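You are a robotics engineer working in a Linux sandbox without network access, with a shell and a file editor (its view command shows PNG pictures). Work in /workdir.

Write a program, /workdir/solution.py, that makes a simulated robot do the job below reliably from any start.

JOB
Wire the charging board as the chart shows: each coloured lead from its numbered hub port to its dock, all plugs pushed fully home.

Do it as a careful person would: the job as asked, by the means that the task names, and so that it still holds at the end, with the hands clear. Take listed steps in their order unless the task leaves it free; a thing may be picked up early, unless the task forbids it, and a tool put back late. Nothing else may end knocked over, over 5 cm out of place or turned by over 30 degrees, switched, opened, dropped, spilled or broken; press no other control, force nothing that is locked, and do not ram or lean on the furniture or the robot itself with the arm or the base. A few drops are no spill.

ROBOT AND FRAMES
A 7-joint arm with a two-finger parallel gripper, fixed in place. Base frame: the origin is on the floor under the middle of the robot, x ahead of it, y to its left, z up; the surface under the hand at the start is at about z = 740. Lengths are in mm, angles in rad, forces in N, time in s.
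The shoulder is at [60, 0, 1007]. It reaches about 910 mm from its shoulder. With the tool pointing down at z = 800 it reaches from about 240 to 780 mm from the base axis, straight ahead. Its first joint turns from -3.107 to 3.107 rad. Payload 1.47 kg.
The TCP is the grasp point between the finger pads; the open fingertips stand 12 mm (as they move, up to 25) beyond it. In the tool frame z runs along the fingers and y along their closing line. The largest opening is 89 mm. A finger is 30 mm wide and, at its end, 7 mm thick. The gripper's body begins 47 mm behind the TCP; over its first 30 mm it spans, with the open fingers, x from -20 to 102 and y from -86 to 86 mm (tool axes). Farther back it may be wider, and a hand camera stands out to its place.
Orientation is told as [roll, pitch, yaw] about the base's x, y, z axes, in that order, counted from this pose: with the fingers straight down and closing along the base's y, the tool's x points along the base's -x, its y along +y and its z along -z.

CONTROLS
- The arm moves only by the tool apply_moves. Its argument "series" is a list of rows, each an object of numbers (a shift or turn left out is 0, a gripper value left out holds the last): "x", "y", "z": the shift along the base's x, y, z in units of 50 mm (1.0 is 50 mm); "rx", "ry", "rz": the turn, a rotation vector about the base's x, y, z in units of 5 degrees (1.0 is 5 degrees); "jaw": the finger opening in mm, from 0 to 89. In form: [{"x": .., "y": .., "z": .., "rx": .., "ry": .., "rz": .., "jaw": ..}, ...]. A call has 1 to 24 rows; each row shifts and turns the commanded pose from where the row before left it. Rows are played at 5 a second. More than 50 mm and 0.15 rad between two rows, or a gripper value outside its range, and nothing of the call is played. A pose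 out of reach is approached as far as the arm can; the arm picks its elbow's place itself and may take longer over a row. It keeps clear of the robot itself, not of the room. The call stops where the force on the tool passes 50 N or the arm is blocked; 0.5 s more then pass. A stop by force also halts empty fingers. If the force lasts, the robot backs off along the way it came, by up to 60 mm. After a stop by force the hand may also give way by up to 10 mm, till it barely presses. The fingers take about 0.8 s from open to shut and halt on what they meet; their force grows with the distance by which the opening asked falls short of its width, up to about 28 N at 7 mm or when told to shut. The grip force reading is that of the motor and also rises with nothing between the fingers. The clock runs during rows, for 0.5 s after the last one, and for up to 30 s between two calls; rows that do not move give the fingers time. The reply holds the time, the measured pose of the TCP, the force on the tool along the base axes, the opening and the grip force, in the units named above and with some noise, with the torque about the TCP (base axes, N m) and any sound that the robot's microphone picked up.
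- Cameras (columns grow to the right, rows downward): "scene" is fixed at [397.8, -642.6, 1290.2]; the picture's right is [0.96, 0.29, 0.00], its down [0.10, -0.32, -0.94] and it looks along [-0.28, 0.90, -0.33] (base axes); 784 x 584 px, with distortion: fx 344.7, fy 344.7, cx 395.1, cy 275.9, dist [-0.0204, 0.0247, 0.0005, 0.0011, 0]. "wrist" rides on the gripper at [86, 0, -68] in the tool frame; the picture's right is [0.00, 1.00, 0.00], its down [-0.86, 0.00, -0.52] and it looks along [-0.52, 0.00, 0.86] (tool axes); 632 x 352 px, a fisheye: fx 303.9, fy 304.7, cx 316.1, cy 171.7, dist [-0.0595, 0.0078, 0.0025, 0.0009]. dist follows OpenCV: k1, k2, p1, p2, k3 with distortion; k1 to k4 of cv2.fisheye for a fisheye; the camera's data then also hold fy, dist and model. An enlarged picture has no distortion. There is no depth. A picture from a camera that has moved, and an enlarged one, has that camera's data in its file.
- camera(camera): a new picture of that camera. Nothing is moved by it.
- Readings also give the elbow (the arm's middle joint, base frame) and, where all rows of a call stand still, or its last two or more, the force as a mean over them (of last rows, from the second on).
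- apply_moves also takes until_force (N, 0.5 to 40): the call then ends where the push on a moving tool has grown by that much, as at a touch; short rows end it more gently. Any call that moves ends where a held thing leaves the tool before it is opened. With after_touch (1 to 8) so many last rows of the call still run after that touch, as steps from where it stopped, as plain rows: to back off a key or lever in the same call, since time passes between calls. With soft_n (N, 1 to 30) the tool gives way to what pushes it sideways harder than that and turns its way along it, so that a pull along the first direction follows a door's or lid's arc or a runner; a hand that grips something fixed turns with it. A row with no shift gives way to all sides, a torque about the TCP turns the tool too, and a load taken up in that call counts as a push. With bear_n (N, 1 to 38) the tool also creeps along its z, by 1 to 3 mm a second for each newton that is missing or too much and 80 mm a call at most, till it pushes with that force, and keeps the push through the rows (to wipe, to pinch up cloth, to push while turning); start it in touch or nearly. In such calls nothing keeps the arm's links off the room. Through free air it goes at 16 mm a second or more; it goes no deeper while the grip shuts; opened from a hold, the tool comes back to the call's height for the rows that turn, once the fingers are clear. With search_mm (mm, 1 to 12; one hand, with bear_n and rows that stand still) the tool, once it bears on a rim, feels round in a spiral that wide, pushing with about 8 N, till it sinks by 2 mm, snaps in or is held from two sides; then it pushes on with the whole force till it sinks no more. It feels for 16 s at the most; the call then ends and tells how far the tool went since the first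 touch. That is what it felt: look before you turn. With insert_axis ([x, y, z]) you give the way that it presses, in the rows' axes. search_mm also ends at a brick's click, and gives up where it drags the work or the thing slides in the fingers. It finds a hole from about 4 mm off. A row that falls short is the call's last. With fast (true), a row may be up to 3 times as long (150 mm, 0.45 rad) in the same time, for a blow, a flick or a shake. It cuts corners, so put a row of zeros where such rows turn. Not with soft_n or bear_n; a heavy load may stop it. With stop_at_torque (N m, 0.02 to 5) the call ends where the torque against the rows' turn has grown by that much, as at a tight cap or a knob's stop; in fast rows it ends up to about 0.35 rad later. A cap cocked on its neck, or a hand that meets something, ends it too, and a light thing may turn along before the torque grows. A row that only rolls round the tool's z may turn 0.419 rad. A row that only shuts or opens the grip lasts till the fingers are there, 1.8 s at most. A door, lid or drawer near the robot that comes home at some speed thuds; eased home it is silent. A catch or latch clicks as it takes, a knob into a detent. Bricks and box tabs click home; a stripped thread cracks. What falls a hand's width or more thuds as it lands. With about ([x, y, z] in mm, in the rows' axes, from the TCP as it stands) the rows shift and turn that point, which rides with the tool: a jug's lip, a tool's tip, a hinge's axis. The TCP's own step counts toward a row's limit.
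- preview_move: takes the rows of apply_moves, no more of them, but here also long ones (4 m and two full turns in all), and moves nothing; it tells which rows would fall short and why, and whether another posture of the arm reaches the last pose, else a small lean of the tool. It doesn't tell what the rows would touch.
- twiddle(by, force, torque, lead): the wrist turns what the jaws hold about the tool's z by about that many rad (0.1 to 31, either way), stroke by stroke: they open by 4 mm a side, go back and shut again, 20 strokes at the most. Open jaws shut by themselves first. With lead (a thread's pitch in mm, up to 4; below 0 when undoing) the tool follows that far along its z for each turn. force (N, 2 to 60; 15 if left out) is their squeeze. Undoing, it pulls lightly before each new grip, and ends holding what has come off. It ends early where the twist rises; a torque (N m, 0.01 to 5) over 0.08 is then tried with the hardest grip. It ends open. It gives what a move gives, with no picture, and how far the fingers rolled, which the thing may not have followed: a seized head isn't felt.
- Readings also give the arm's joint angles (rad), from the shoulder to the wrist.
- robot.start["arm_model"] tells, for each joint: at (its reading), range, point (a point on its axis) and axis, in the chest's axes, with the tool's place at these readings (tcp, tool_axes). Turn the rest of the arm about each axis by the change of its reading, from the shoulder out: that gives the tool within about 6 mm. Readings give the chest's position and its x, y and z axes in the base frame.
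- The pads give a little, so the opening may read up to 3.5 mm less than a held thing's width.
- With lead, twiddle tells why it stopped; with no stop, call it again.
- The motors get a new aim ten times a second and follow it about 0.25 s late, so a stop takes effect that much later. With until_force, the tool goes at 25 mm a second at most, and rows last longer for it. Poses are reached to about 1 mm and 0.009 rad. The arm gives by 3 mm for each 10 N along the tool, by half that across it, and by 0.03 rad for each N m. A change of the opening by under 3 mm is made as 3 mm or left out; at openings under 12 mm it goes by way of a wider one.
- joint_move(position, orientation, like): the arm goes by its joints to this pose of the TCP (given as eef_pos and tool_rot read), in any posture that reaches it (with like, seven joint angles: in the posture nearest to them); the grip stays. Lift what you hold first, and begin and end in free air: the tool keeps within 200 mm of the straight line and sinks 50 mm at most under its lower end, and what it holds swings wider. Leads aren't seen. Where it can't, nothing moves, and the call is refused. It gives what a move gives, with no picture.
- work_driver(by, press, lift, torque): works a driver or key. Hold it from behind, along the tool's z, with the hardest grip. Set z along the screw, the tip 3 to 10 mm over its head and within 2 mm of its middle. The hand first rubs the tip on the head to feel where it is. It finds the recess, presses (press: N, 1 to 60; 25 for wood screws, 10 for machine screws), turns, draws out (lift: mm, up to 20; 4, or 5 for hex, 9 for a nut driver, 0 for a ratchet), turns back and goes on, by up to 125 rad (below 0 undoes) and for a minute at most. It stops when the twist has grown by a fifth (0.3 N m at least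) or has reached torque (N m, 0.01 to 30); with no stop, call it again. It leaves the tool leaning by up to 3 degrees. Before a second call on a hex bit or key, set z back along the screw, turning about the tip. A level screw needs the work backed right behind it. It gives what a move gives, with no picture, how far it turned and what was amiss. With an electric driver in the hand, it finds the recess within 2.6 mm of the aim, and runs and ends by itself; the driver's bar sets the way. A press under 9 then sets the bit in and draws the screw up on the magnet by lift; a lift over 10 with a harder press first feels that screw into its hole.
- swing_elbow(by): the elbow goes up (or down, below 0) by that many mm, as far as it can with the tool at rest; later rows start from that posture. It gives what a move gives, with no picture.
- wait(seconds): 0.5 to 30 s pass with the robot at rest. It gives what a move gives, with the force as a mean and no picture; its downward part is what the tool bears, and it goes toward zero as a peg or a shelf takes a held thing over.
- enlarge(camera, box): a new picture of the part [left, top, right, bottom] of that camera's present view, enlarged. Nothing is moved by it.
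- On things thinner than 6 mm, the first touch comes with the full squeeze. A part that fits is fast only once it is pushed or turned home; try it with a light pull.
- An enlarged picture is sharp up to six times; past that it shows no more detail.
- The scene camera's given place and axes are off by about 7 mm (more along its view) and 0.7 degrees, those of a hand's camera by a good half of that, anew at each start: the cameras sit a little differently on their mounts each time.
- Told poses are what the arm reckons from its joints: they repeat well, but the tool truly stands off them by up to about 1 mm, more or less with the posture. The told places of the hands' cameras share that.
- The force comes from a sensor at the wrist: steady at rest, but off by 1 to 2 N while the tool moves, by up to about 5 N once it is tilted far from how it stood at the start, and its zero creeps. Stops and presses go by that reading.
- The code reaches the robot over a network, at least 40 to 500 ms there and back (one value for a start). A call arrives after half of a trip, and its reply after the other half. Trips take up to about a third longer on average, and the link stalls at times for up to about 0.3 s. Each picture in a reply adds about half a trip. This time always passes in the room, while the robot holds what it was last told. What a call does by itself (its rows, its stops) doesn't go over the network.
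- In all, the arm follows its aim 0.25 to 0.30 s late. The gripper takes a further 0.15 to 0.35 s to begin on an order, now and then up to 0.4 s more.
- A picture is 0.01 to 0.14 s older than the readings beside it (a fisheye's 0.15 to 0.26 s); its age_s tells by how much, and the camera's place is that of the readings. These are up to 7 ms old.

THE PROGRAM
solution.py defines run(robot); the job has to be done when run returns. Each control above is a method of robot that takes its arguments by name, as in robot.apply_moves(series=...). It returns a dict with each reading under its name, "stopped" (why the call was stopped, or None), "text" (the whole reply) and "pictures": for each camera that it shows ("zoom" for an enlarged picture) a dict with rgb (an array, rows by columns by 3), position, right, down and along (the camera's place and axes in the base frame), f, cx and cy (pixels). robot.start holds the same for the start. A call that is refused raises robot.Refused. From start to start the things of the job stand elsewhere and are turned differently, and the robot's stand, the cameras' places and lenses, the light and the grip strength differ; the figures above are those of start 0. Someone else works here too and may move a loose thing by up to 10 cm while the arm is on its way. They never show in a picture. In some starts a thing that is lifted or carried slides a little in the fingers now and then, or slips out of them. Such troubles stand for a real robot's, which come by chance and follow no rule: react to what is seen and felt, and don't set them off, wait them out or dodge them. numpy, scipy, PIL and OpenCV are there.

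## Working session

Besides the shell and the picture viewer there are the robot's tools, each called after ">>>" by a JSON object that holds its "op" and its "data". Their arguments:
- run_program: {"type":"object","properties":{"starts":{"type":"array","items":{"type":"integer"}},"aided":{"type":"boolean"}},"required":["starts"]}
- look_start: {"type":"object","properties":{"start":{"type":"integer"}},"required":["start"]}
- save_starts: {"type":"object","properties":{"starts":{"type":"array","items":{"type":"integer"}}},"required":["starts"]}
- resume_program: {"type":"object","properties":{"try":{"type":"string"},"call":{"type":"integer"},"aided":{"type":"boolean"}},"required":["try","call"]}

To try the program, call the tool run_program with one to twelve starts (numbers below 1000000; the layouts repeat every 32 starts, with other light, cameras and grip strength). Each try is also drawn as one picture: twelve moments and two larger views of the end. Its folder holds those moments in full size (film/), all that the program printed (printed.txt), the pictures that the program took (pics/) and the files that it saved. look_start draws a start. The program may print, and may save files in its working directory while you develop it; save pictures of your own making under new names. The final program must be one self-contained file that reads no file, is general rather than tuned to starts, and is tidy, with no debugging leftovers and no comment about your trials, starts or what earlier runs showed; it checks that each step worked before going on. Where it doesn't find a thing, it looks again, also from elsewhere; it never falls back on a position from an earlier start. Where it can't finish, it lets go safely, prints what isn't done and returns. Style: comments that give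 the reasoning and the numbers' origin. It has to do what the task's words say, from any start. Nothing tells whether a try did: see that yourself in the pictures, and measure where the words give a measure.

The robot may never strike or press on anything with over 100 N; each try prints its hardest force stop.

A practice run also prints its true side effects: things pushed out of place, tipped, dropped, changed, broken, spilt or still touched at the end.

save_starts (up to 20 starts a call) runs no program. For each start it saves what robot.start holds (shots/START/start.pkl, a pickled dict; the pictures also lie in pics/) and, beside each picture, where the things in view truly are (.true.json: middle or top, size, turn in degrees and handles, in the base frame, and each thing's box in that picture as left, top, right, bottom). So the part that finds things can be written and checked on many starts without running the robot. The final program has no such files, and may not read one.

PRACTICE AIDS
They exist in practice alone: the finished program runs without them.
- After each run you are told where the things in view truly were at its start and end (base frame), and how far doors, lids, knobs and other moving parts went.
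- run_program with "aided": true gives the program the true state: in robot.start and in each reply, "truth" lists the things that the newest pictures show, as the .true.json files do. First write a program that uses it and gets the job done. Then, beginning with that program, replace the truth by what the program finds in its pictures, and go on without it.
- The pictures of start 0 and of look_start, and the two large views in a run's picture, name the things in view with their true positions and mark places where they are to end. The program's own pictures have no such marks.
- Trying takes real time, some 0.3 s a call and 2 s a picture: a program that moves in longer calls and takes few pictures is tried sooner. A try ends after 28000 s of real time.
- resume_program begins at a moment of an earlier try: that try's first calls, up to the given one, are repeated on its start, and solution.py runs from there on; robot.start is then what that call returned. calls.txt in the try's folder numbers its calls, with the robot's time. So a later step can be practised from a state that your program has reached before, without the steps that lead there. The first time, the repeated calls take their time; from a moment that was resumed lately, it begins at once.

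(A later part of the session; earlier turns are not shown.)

```bash
cd /workdir && cat dev/ov.py dev/show.py; cut -c1-210 runs/013_start0/log.txt | grep -v '^    ' | head -90
```

```text
import glob,pickle,sys,os
for f in sorted(glob.glob('dev/src/[1-4]*.py')): exec(open(f).read())
def loadv(f):
    d=pickle.load(open(f,'rb')); v=View(d['pictures']['x']); v.centre=d['centre']; v.axes=d['axes']; v.tool=d['tool']; return v,Board(*d['board'])
if __name__=='__main__':
    ims=[]
    for D in sys.argv[1:]:
        for k in range(9):
            if not os.path.exists(f'{D}/o{k}.pkl'): ims.append(ims[0]*0); continue
            v,b=loadv(f'{D}/o{k}.pkl'); im=v.sample(grid(b.point(0,0,745),b.u,span(-470,470,1.5),b.n,span(-370,20,1.5)[::-1]))[:,:,::-1].copy()
            cv2.putText(im,f'{D.split("start")[1]}:{k}',(5,250),0,.6,(0,255,255),2); ims.append(im)
    cv2.imwrite('dev/v.jpg',np.vstack([np.hstack(ims[i:i+3]) for i in range(0,len(ims),3)]))
import sys,glob,pickle,cv2,numpy as np,os
d=sys.argv[1] if os.path.isdir(sys.argv[1]) else sorted(glob.glob('runs/*_start*'))[-1]
names=[a for a in sys.argv[1:] if not os.path.isdir(a)]
S=int(os.environ.get('S',500)); C=int(os.environ.get('C',3)); ims=[]
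for nm in names:
  for f in sorted(glob.glob(f'{d}/{nm}.pkl')):
    p=list(pickle.load(open(f,'rb'))['pictures'].values())[0]; im=p['rgb'][:,:,::-1]
    if p['down'][2]>0: im=im[::-1,::-1]
    k=S/max(im.shape[:2]); im=cv2.resize(im,None,fx=k,fy=k,interpolation=cv2.INTER_AREA); t=np.zeros((S,S,3),np.uint8); t[:im.shape[0],:im.shape[1]]=im[:S,:S]
    cv2.putText(t,os.path.basename(f)[:-4],(5,20),0,.6,(0,255,255),2); ims.append(t)
while len(ims)%C: ims.append(ims[0]*0)
cv2.imwrite('dev/v.jpg',np.vstack([np.hstack(ims[i:i+C]) for i in range(0,len(ims),C)]))
mount [ 3.1  2.8 -3.3] [-0.4 -0.6  0. ] [472.  391.8   0. ] 41.90586104993298
== red 0 [17 [ 95. -78. 745.] yaw 66 tilt 90 z [740.0, 750.0]] [13 [ 98. -17. 745.] yaw 66 tilt 90 z [740.0, 750.0]]
touch 48.2 [101.8 -80.9 764.9] F [-0.2 -0.4  0.5] w 28.8 j7 1.871 1254.1  stopped in row 11: the force on the tool changed by as much as was asked; the commanded pose now lies on the row's line, as far along as
shut 51.5 [101.9 -80.4 765.9] F [0.  0.  0.1] w 17.1 j7 1.869 1255.1  
carry True turn -66 56.4 [  61.  -101.   825.8] F [-0.1 -0.3 -0.4] w 17.1 j7 3.046 1283.1  
stand 61.5 [ 60.6 -40.5 801. ] F [ 0.   0.1 -0.1] w 17.1 j7 3.053 1252.0  
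[17 [ 60. -33. 780.] yaw 0 tilt 90 z [775.0, 785.0]] [13 [ 94. -13. 745.] yaw 61 tilt 90 z [740.0, 750.0]]
unload 79.2 [ 60.1 -21.4 801.2] F [-0.1 -4.2 -2. ] w 16.8 j7 3.06 1241.9 heard: snap 
unload 80.6 [ 60.1 -21.6 801.1] F [-0.3 -1.6 -4.4] w 16.8 j7 3.058 1243.2 heard: snap 
unload 81.9 [ 60.6 -21.6 800.9] F [ 0.8  1.5 -1.9] w 16.8 j7 3.061 1243.9 heard: snap 
[17 [ 60. -15. 780.] yaw 0 tilt 90 z [775.0, 785.0]] [13 [ 94. -13. 745.] yaw 61 tilt 90 z [740.0, 750.0]]
== red 1 [17 [ 60. -15. 780.] yaw 0 tilt 90 z [775.0, 785.0]] [13 [ 94. -13. 745.] yaw 61 tilt 90 z [740.0, 750.0]]
== orange 0 [17 [  14. -190.  745.] yaw -70 tilt 90 z [740.0, 750.0]] [12 [  -7. -133.  746.] yaw -70 tilt 90 z [740.0, 752.0]]
touch 109.6 [   6.9 -192.1  765. ] F [0.3 0.3 0.4] w 29.7 j7 -1.946 1290.9 heard: snap stopped in row 12: the force on the tool changed by as much as was asked; the commanded pose now lies on the row's line, as
shut 112.9 [   6.8 -192.2  766.2] F [0.5 0.  0.2] w 17.1 j7 -1.944 1292.0 heard: snap 
carry True turn 70 117.6 [ -20.3 -100.5  826.1] F [ 0.3  0.1 -0.1] w 17.1 j7 -3.054 1282.8 heard: snap 
stand 122.5 [-20.6 -40.5 801.1] F [ 0.2  0.2 -0.1] w 17.1 j7 -3.039 1253.1 heard: snap 
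[17 [-20. -33. 780.] yaw -1 tilt 90 z [775.0, 785.0]] [12 [  -7. -133.  746.] yaw -70 tilt 90 z [740.0, 752.0]]
unload 139.2 [-19.8 -21.8 801.4] F [-0.7 -2.3 -5.1] w 16.8 j7 -3.047 1244.1 heard: snap 
unload 140.6 [-19.8 -22.  801.2] F [ 0.1 -0.5 -3.6] w 16.8 j7 -3.044 1244.2 heard: snap 
unload 141.9 [-19.7 -21.8 801.1] F [ 0.3 -1.2 -0.8] w 16.8 j7 -3.044 1244.2 heard: snap 
[17 [-20. -14. 780.] yaw 0 tilt 90 z [775.0, 785.0]] [12 [  -7. -133.  746.] yaw -70 tilt 90 z [740.0, 752.0]]
== orange 1 [17 [-20. -14. 780.] yaw 0 tilt 90 z [775.0, 785.0]] [12 [  -7. -133.  746.] yaw -70 tilt 90 z [740.0, 752.0]]
touch 168.0 [ -17.1 -137.1  766.4] F [-0.1 -0.3  0.8] w 24.1 j7 -1.571 1278.1 heard: snap stopped in row 11: the force on the tool changed by as much as was asked; the commanded pose now lies on the row's line,
shut 171.5 [ -17.3 -137.1  767.5] F [ 0.1 -0.2  0.3] w 11.5 j7 -1.571 1278.1 heard: snap 
carry True turn 70 177.5 [-300.7 -104.7  825.7] F [0.4 0.  0. ] w 11.5 j7 -2.239 1246.0 heard: snap 
stand 182.3 [-299.9  -44.8  801.3] F [0.1 0.  0. ] w 11.5 j7 -2.302 1208.9 heard: snap 
[17 [-20. -14. 780.] yaw -1 tilt 90 z [775.0, 785.0]] [12 [-301.  -34.  780.] yaw 0 tilt 90 z [774.0, 785.0]]
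unload 199.4 [-299.4  -25.7  802. ] F [-2.3 -3.3 -2.1] w 11.5 j7 -2.351 1196.9 heard: snap 
unload 200.8 [-299.4  -25.8  801.9] F [-3.2  0.2 -2.4] w 11.5 j7 -2.347 1196.9 heard: snap 
unload 202.2 [-299.4  -25.8  801.9] F [-2.1 -1.5 -1.5] w 11.5 j7 -2.346 1196.9 heard: snap 
unload 203.5 [-299.5  -25.9  801.8] F [-2.5  0.9 -1.3] w 11.5 j7 -2.34 1198.2 heard: snap 
[17 [-20. -14. 780.] yaw -1 tilt 90 z [775.0, 785.0]] [12 [-300.  -15.  780.] yaw 0 tilt 90 z [774.0, 786.0]]
== blue 0 [17 [ 150. -228.  745.] yaw 101 tilt 90 z [740.0, 750.0]] [13 [ 123. -190.  745.] yaw 102 tilt 89 z [740.0, 751.0]]
touch 229.6 [ 157.2 -226.5  765.2] F [0.3 0.2 0.8] w 28.3 j7 1.075 1293.1 heard: snap stopped in row 11: the force on the tool changed by as much as was asked; the commanded pose now lies on the row's line, as 
shut 233.0 [ 157.1 -226.6  766.1] F [-0.1 -0.   0.2] w 16.8 j7 1.073 1293.0 heard: snap 
carry True turn -101 238.8 [ -60.3 -101.6  826.1] F [-0.1 -0.1  0.1] w 17.1 j7 3.049 1274.2 heard: snap 
stand 243.8 [-60.  -41.4 800.6] F [-0.1  0.2  0.2] w 17.1 j7 2.953 1234.0 heard: snap 
[17 [-60. -34. 779.] yaw 0 tilt 90 z [774.0, 785.0]] [13 [  90. -151.  745.] yaw 30 tilt 89 z [740.0, 751.0]]
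unload 260.9 [-59.3 -22.6 801.3] F [-0.1 -2.9 -4.5] w 17.1 j7 2.937 1225.0 heard: snap 
unload 262.2 [-59.4 -22.4 801.2] F [-0.7 -0.9 -3.8] w 17.1 j7 2.936 1225.0 heard: snap 
unload 263.6 [-59.5 -22.5 801.1] F [ 0.6  2.  -1.7] w 17.1 j7 2.937 1225.9 heard: snap 
[17 [-60. -14. 780.] yaw 0 tilt 90 z [775.0, 785.0]] [13 [  91. -150.  745.] yaw 28 tilt 89 z [740.0, 751.0]]
== blue 1 [17 [-60. -14. 780.] yaw 0 tilt 90 z [775.0, 785.0]] [13 [  91. -150.  745.] yaw 28 tilt 89 z [740.0, 751.0]]
touch 290.7 [  95.7 -157.1  766.6] F [0.3 0.2 0.4] w 25.2 j7 1.627 1231.0 heard: snap stopped in row 11: the force on the tool changed by as much as was asked; the commanded pose now lies on the row's line, as 
shut 297.6 [  95.6 -157.4  767.6] F [-1.9 -0.9  0.5] w 13.7 j7 1.628 1231.2 heard: snap stopped in row 3: the held thing left the tool; the commanded pose is now the measured one
carry True turn 332 310.1 [-169.2 -100.2  827.7] F [0.3 0.1 0.1] w 13.2 j7 -2.833 1275.9 heard: snap 
stand 315.0 [-169.2  -39.9  802.7] F [ 0.3 -0.1 -0.1] w 13.2 j7 -2.939 1243.0 heard: snap 
[17 [-60. -14. 780.] yaw -1 tilt 90 z [775.0, 785.0]] [13 [-169.  -24.  785.] yaw 0 tilt 79 z [776.0, 795.0]]
unload 325.2 [-169.4  -35.4  802.5] F [-0.3 -3.1 -0.7] w 12.9 j7 -2.943 1240.9  
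unload 326.6 [-169.5  -35.5  802.4] F [-0.5  0.2 -2.8] w 12.9 j7 -2.941 1240.9  
unload 327.9 [-169.4  -35.5  802.4] F [-0.  -0.9 -0.6] w 12.9 j7 -2.939 1240.9  
[17 [-60. -14. 780.] yaw -1 tilt 90 z [775.0, 785.0]] [13 [-170.  -20.  785.] yaw 0 tilt 78 z [775.0, 794.0]]
== green 0 [17 [-201. -194.  745.] yaw -73 tilt 90 z [740.0, 750.0]] [12 [-219. -136.  746.] yaw -73 tilt 90 z [740.0, 752.0]]
touch 354.5 [-208.4 -196.3  764.8] F [0.3 0.4 0.1] w 28.8 j7 -1.41 1275.0  stopped in row 12: the force on the tool changed by as much as was asked; the commanded pose now lies on the row's line, as far along a
shut 358.1 [-208.6 -196.3  766. ] F [ 0.   0.3 -0.1] w 17.1 j7 -1.408 1275.9  
carry True turn 73 363.9 [  19.3 -102.   826.2] F [-0.1  0.1 -0.2] w 17.1 j7 -3.054 1283.0  
stand 368.9 [ 19.9 -41.  800.7] F [ 0.2  0.1 -0.4] w 17.1 j7 -2.99 1250.0  
[17 [ 19. -34. 780.] yaw 0 tilt 90 z [775.0, 785.0]] [12 [-206. -109.  746.] yaw 46 tilt 90 z [740.0, 752.0]]
unload 385.6 [ 20.3 -21.7 801. ] F [ 0.1 -2.8 -1.7] w 16.8 j7 -2.988 1241.1 heard: snap 
unload 387.0 [ 20.3 -21.8 801. ] F [ 0.4  1.4 -5.5] w 16.8 j7 -2.988 1240.9 heard: snap 
unload 388.3 [ 20.3 -21.9 800.9] F [ 0.3 -1.  -0.9] w 16.8 j7 -2.988 1240.9 heard: snap 
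[17 [ 20. -14. 780.] yaw 0 tilt 90 z [775.0, 785.0]] [12 [-206. -109.  746.] yaw 46 tilt 90 z [740.0, 752.0]]
== green 1 [17 [ 20. -14. 780.] yaw 0 tilt 90 z [775.0, 785.0]] [12 [-206. -109.  746.] yaw 46 tilt 90 z [740.0, 752.0]]
touch 415.7 [-198.5 -116.7  766.3] F [0.1 0.3 0.7] w 24.1 j7 2.412 1252.0 heard: snap stopped in row 12: the force on the tool changed by as much as was asked; the commanded pose now lies on the row's line, as 
shut 419.2 [-198.5 -116.6  767.5] F [-0.   0.2 -0.1] w 11.5 j7 2.414 1251.8 heard: snap 
carry True turn -46 428.2 [ 300.  -104.1  826.7] F [-0.2  0.1 -0.4] w 11.5 j7 2.138 1240.0 heard: snap 
stand 433.0 [300.6 -44.5 801.8] F [-0.1 -0.  -0.2] w 11.5 j7 2.182 1200.0 heard: snap 
[17 [ 20. -14. 780.] yaw 0 tilt 90 z [775.0, 785.0]] [12 [300. -34. 780.] yaw 0 tilt 90 z [774.0, 786.0]]
unload 450.7 [300.2 -24.2 801.7] F [ 3.1 -2.9 -2.2] w 11.5 j7 2.213 1186.0 heard: snap 
unload 452.1 [300.3 -24.3 801.6] F [ 2.2 -1.2 -0.8] w 11.5 j7 2.206 1187.1 heard: snap 
unload 453.4 [300.4 -24.4 801.6] F [ 2.3 -1.2 -0.6] w 11.5 j7 2.204 1187.1 heard: snap 
unload 454.8 [300.5 -24.4 801.6] F [ 0.9 -0.9 -0.3] w 11.5 j7 2.201 1186.9 heard: snap 
[17 [ 20. -14. 780.] yaw 1 tilt 90 z [775.0, 785.0]] [12 [300. -14. 780.] yaw 0 tilt 90 z [774.0, 786.0]]
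```

```bash
cd /workdir && python3 dev/ov.py runs/013_start0
```

```text
(no output)
```

View /workdir/dev/v.jpg

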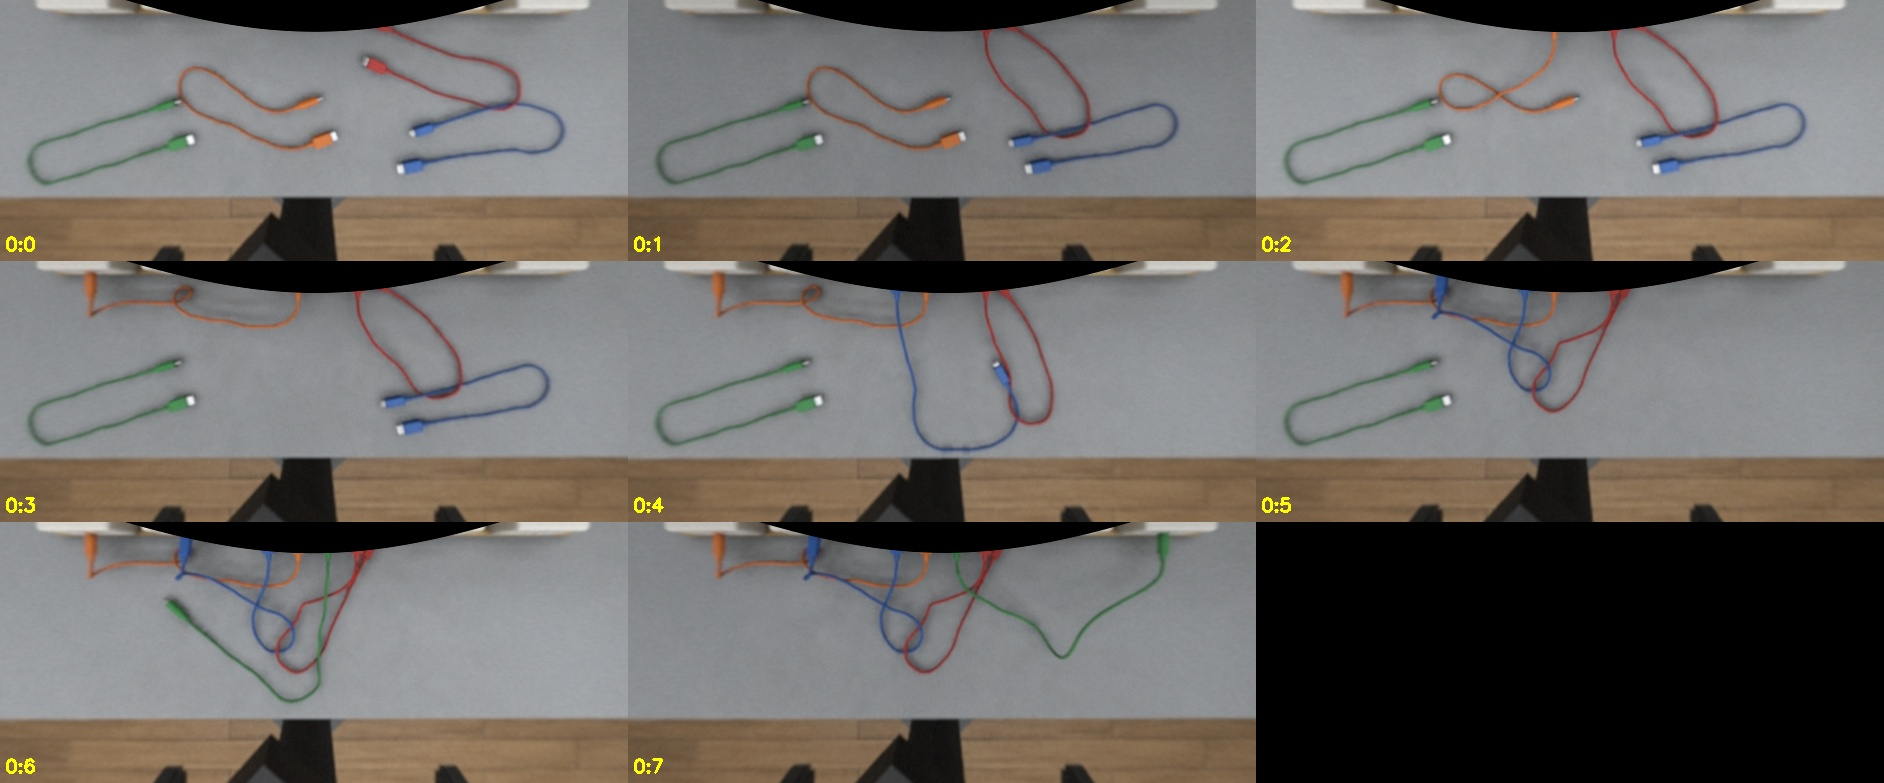

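```bash
cd /workdir && python3 dev/ov.py runs/013_start13 runs/013_start5; for s in 13 5; do cut -c1-170 runs/013_start$s/log.txt | grep -v '^    ' | grep -v unload | grep -E '^(==|shut|\[|mount)' ; done
```

```text
mount [1.8 1.9 2.9] [0.2 0.4 0.4] [450.9 401.5   0. ] 44.39206596884303
== red 0 [17 [126. -85. 745.] yaw 111 tilt 90 z [740.0, 750.0]] [13 [105. -29. 745.] yaw 111 tilt 90 z [740.0, 750.0]]
shut 47.2 [132.4 -82.8 766.1] F [-0.1 -0.1  0.1] w 16.8 j7 0.848 1255.0  
[17 [ 61. -33. 779.] yaw -0 tilt 93 z [773.0, 785.0]] [13 [ 85. -16. 745.] yaw 58 tilt 90 z [740.0, 750.0]]
[17 [ 59. -24. 745.] yaw 15 tilt 90 z [740.0, 750.0]] [13 [ 84. -16. 745.] yaw 53 tilt 90 z [740.0, 750.0]]
== red 1 [17 [ 59. -24. 745.] yaw 15 tilt 90 z [740.0, 750.0]] [13 [ 84. -16. 745.] yaw 53 tilt 90 z [740.0, 750.0]]
== orange 0 [17 [  -9. -100.  745.] yaw -94 tilt 90 z [740.0, 750.0]] [12 [ -5. -40. 746.] yaw -94 tilt 90 z [740.0, 752.0]]
shut 96.5 [-17.3 -99.3 766. ] F [ 0.  -0.1  0.1] w 17.2 j7 -1.553 1266.0  
[17 [-20. -34. 780.] yaw -0 tilt 90 z [774.0, 785.0]] [12 [ -3. -41. 746.] yaw -51 tilt 90 z [740.0, 752.0]]
[17 [-18. -15. 780.] yaw -0 tilt 90 z [775.0, 785.0]] [12 [ -2. -40. 746.] yaw -53 tilt 90 z [740.0, 752.0]]
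== orange 1 [17 [-18. -15. 780.] yaw -0 tilt 90 z [775.0, 785.0]] [12 [ -2. -40. 746.] yaw -53 tilt 90 z [740.0, 752.0]]
== blue 0 [17 [ 137. -237.  745.] yaw 116 tilt 90 z [740.0, 750.0]] [13 [ 108. -178.  745.] yaw 118 tilt 90 z [740.0, 750.0]]
shut 159.8 [ 143.4 -234.3  766. ] F [-0.  -0.4  0.8] w 18.0 j7 0.513 1294.0 heard: snap 
[17 [-62. -33. 781.] yaw 1 tilt 90 z [776.0, 786.0]] [13 [  93. -147.  745.] yaw -48 tilt 90 z [740.0, 750.0]]
[17 [-60. -25. 745.] yaw -6 tilt 89 z [740.0, 751.0]] [13 [  93. -147.  745.] yaw -48 tilt 90 z [740.0, 750.0]]
== blue 1 [17 [-60. -25. 745.] yaw -6 tilt 89 z [740.0, 751.0]] [13 [  93. -147.  745.] yaw -48 tilt 90 z [740.0, 750.0]]
shut 209.6 [  87.6 -152.   767.8] F [ 0.1 -0.4  0.1] w 12.8 j7 -2.18 1284.0  
[17 [-72. -65. 745.] yaw -44 tilt 90 z [740.0, 750.0]] [13 [-170.  -32.  780.] yaw -0 tilt 90 z [775.0, 785.0]]
[17 [-72. -63. 745.] yaw -48 tilt 90 z [740.0, 750.0]] [13 [-167.  -21.  775.] yaw 8 tilt 103 z [765.0, 785.0]]
== green 0 [17 [ -28. -207.  745.] yaw -74 tilt 90 z [740.0, 750.0]] [12 [ -43. -149.  746.] yaw -76 tilt 90 z [740.0, 752.0]]
shut 258.9 [ -35.7 -209.1  766.1] F [ 0.1 -0.3  0.3] w 16.8 j7 -1.614 1296.0  
[17 [ 21. -34. 780.] yaw -0 tilt 90 z [774.0, 785.0]] [12 [-54. -96. 746.] yaw -40 tilt 90 z [740.0, 752.0]]
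[17 [ 41. -50. 747.] yaw -21 tilt 83 z [739.0, 755.0]] [12 [-54. -94. 746.] yaw -36 tilt 90 z [740.0, 752.0]]
== green 1 [17 [ 41. -50. 747.] yaw -21 tilt 83 z [739.0, 755.0]] [12 [-54. -94. 746.] yaw -36 tilt 90 z [740.0, 752.0]]
shut 309.1 [ -60.5 -102.1  768.4] F [ 0.8 -0.5  1.8] w 11.5 j7 -2.574 1260.9  
[17 [ 81. -40. 746.] yaw 40 tilt 90 z [740.0, 753.0]] [12 [300. -33. 781.] yaw -0 tilt 90 z [774.0, 787.0]]
[17 [ 81. -40. 746.] yaw 40 tilt 90 z [740.0, 753.0]] [12 [302. -15. 780.] yaw 1 tilt 90 z [773.0, 786.0]]
mount [-3.1  0.9  2.5] [ 0.2 -0.1 -0.2] [323.1 487.4   0. ] 46.99596337110597
== red 0 [17 [ 74. -90. 745.] yaw 99 tilt 90 z [740.0, 750.0]] [13 [ 66. -30. 745.] yaw 99 tilt 90 z [740.0, 750.0]]
shut 56.6 [ 81.9 -89.2 766.2] F [-0.2  0.  -0. ] w 16.8 j7 2.005 1251.0  
[17 [ 59. -34. 780.] yaw 0 tilt 90 z [775.0, 786.0]] [13 [ 64. -32. 745.] yaw 58 tilt 90 z [740.0, 750.0]]
[17 [ 60. -14. 780.] yaw 0 tilt 90 z [775.0, 785.0]] [13 [ 64. -32. 745.] yaw 58 tilt 90 z [740.0, 750.0]]
== red 1 [17 [ 60. -14. 780.] yaw 0 tilt 90 z [775.0, 785.0]] [13 [ 64. -32. 745.] yaw 58 tilt 90 z [740.0, 750.0]]
== orange 0 [17 [ -37. -124.  745.] yaw -71 tilt 90 z [740.0, 750.0]] [12 [-40. -68. 746.] yaw -71 tilt 90 z [739.0, 752.0]]
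shut 128.8 [ -43.8 -125.1  766. ] F [-0.  -0.  -0.1] w 16.8 j7 -1.96 1250.1 heard: snap 
[17 [-21. -34. 779.] yaw 0 tilt 90 z [774.0, 784.0]] [12 [-18. -51. 746.] yaw -73 tilt 90 z [740.0, 752.0]]
[17 [-21. -14. 780.] yaw 0 tilt 90 z [775.0, 785.0]] [12 [-14. -47. 746.] yaw -73 tilt 90 z [740.0, 752.0]]
== orange 1 [17 [-21. -14. 780.] yaw 0 tilt 90 z [775.0, 785.0]] [12 [-14. -47. 746.] yaw -73 tilt 90 z [740.0, 752.0]]
== blue 0 [17 [ 154. -207.  745.] yaw 66 tilt 90 z [740.0, 750.0]] [13 [ 180. -153.  745.] yaw 66 tilt 90 z [740.0, 750.0]]
shut 203.4 [ 159.7 -211.   769.2] F [-1.4 -0.  -0.4] w 18.0 j7 1.941 1301.1 heard: snap 
[17 [-60. -34. 780.] yaw 0 tilt 89 z [774.0, 785.0]] [13 [  92. -210.  745.] yaw 5 tilt 90 z [740.0, 750.0]]
[17 [-76. -49. 752.] yaw 122 tilt 78 z [738.0, 766.0]] [13 [  91. -210.  745.] yaw 10 tilt 90 z [740.0, 750.0]]
== blue 1 [17 [-76. -49. 752.] yaw 122 tilt 78 z [738.0, 766.0]] [13 [  91. -210.  745.] yaw 10 tilt 90 z [740.0, 750.0]]
shut 272.7 [  92.4 -217.8  767.5] F [-0.   0.3  0. ] w 12.8 j7 3.019 1301.9  
[17 [-146.  -72.  745.] yaw -44 tilt 90 z [740.0, 750.0]] [13 [-170.  -32.  780.] yaw 0 tilt 90 z [775.0, 785.0]]
[17 [-146.  -72.  745.] yaw -44 tilt 90 z [740.0, 750.0]] [13 [-175.  -24.  776.] yaw 1 tilt 81 z [767.0, 785.0]]
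== green 0 [17 [   6. -233.  745.] yaw -87 tilt 90 z [740.0, 750.0]] [12 [  21. -174.  746.] yaw -84 tilt 90 z [740.0, 752.0]]
shut 343.6 [  -1.5 -232.5  766. ] F [ 0.1  0.3 -0.1] w 16.8 j7 -1.171 1300.0  
[17 [ 20. -33. 780.] yaw 0 tilt 90 z [775.0, 785.0]] [12 [  64. -153.  746.] yaw -100 tilt 90 z [740.0, 752.0]]
[17 [ 20. -14. 780.] yaw 0 tilt 90 z [775.0, 785.0]] [12 [  64. -153.  746.] yaw -100 tilt 90 z [740.0, 752.0]]
== green 1 [17 [ 20. -14. 780.] yaw 0 tilt 90 z [775.0, 785.0]] [12 [  64. -153.  746.] yaw -100 tilt 90 z [740.0, 752.0]]
shut 410.7 [  53.1 -150.7  777.6] F [0.4 2.6 0.9] w 2.9 j7 -0.717 1281.1 heard: snap 
[17 [ 20. -14. 780.] yaw 0 tilt 90 z [775.0, 785.0]] [12 [  65. -149.  746.] yaw -99 tilt 90 z [740.0, 752.0]]
[17 [ 20. -14. 780.] yaw 0 tilt 90 z [775.0, 785.0]] [12 [  65. -149.  746.] yaw -99 tilt 90 z [740.0, 752.0]]
```

View /workdir/dev/v.jpg

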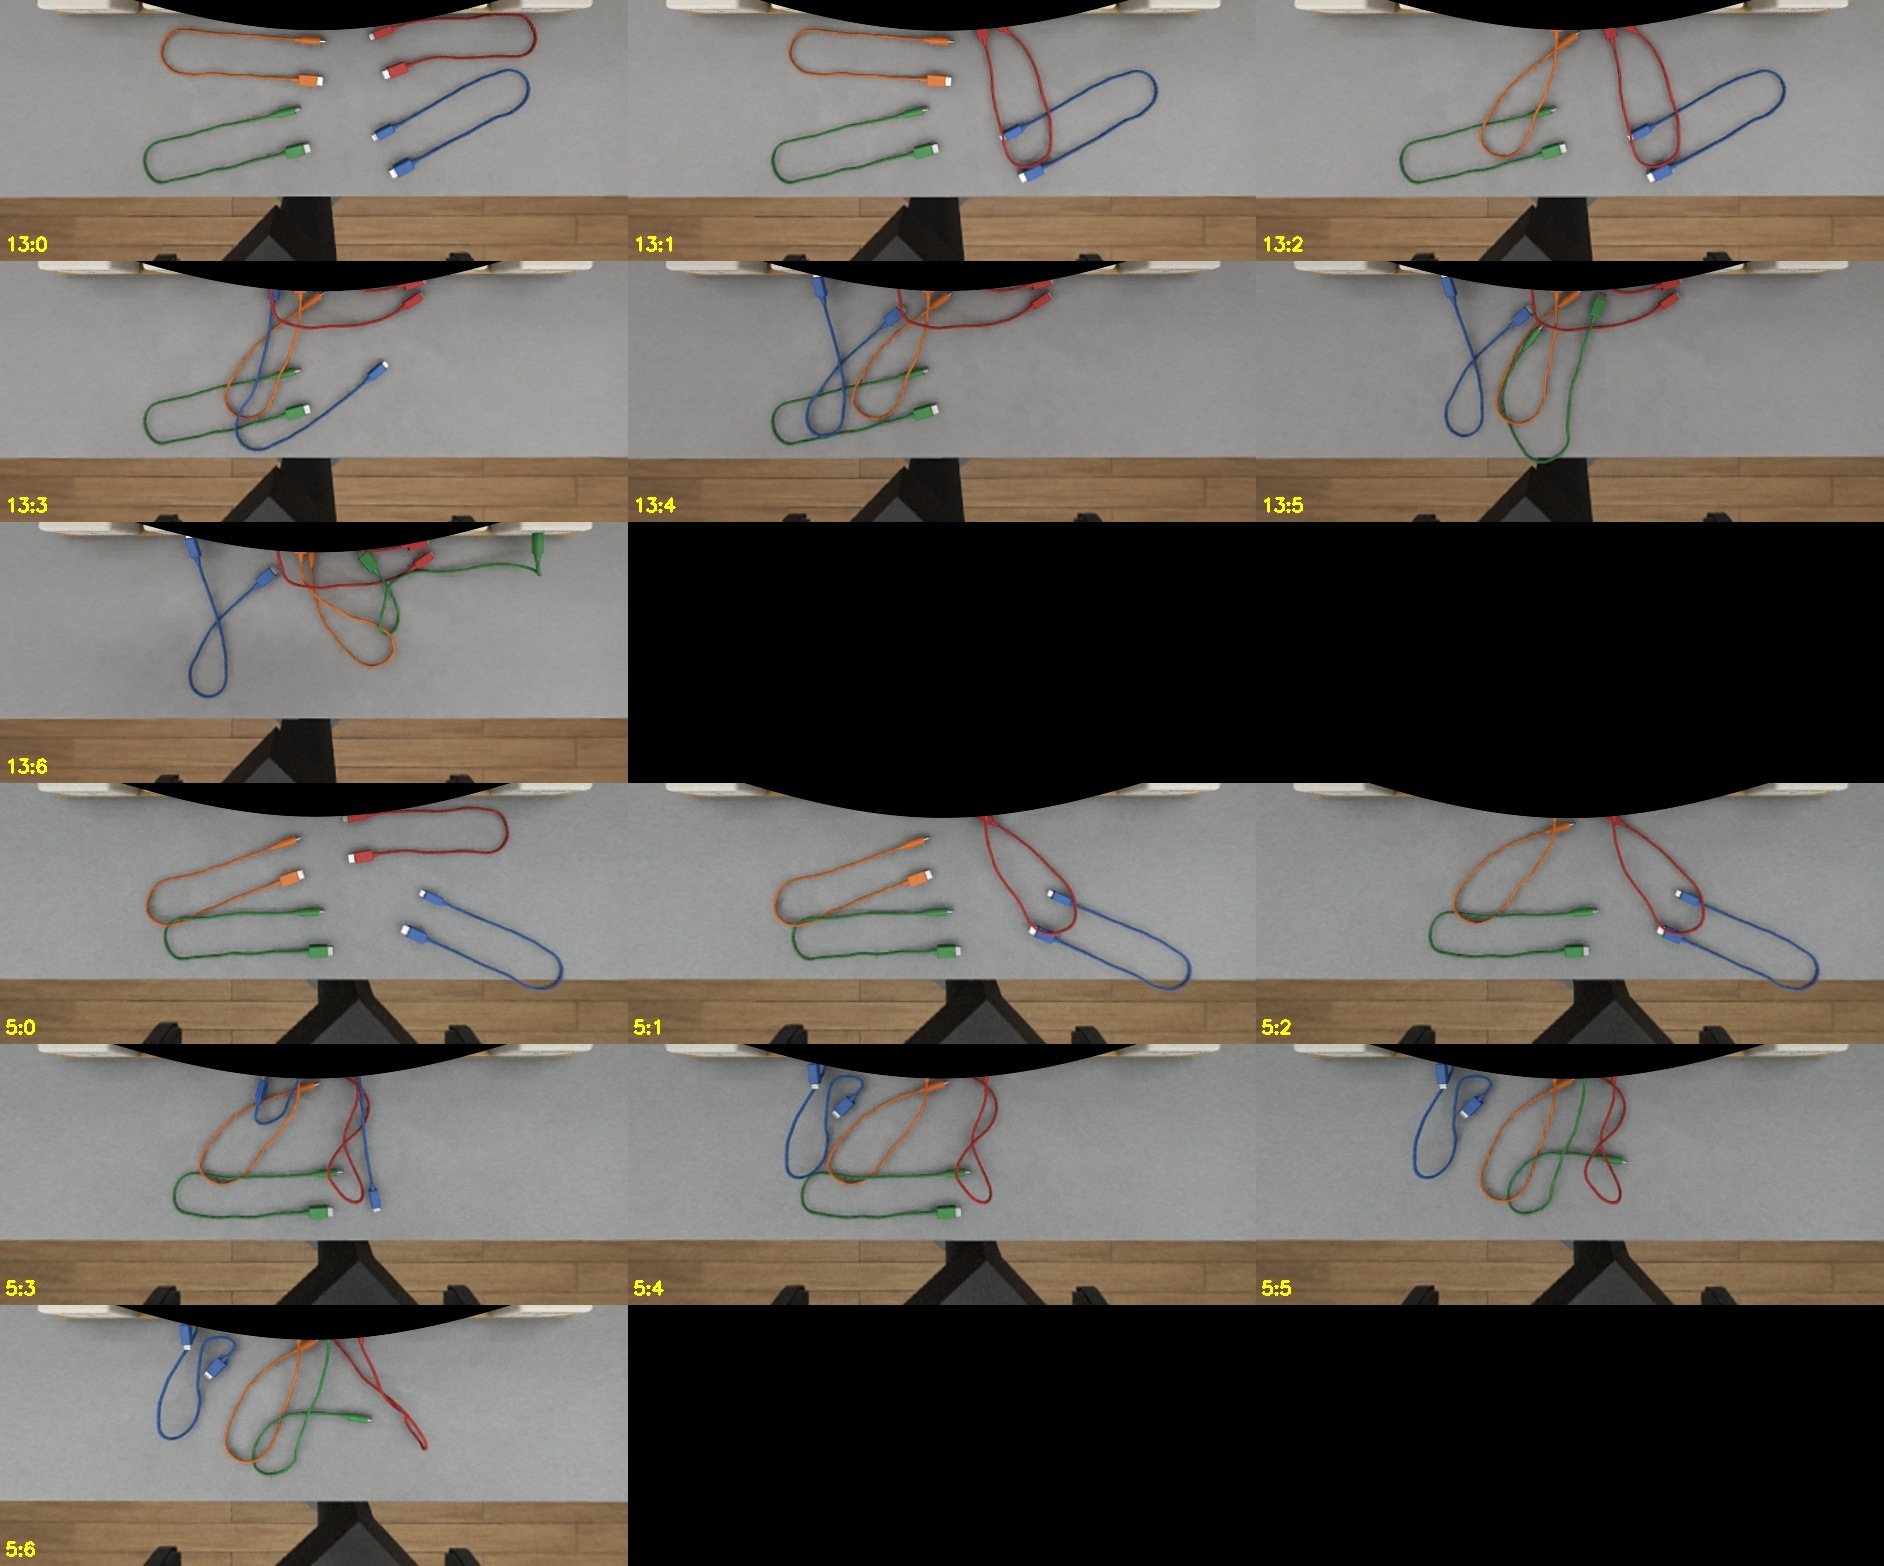

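```bash
cd /workdir && S=470 C=4 python3 dev/show.py runs/013_start13 's*' 'g[135]'; cp dev/v.jpg dev/v2.jpg;  S=470 C=4 python3 dev/show.py runs/013_start0 's*' 'h[45]' 'g[35]' 'g7'
```

```text
(no output)
```

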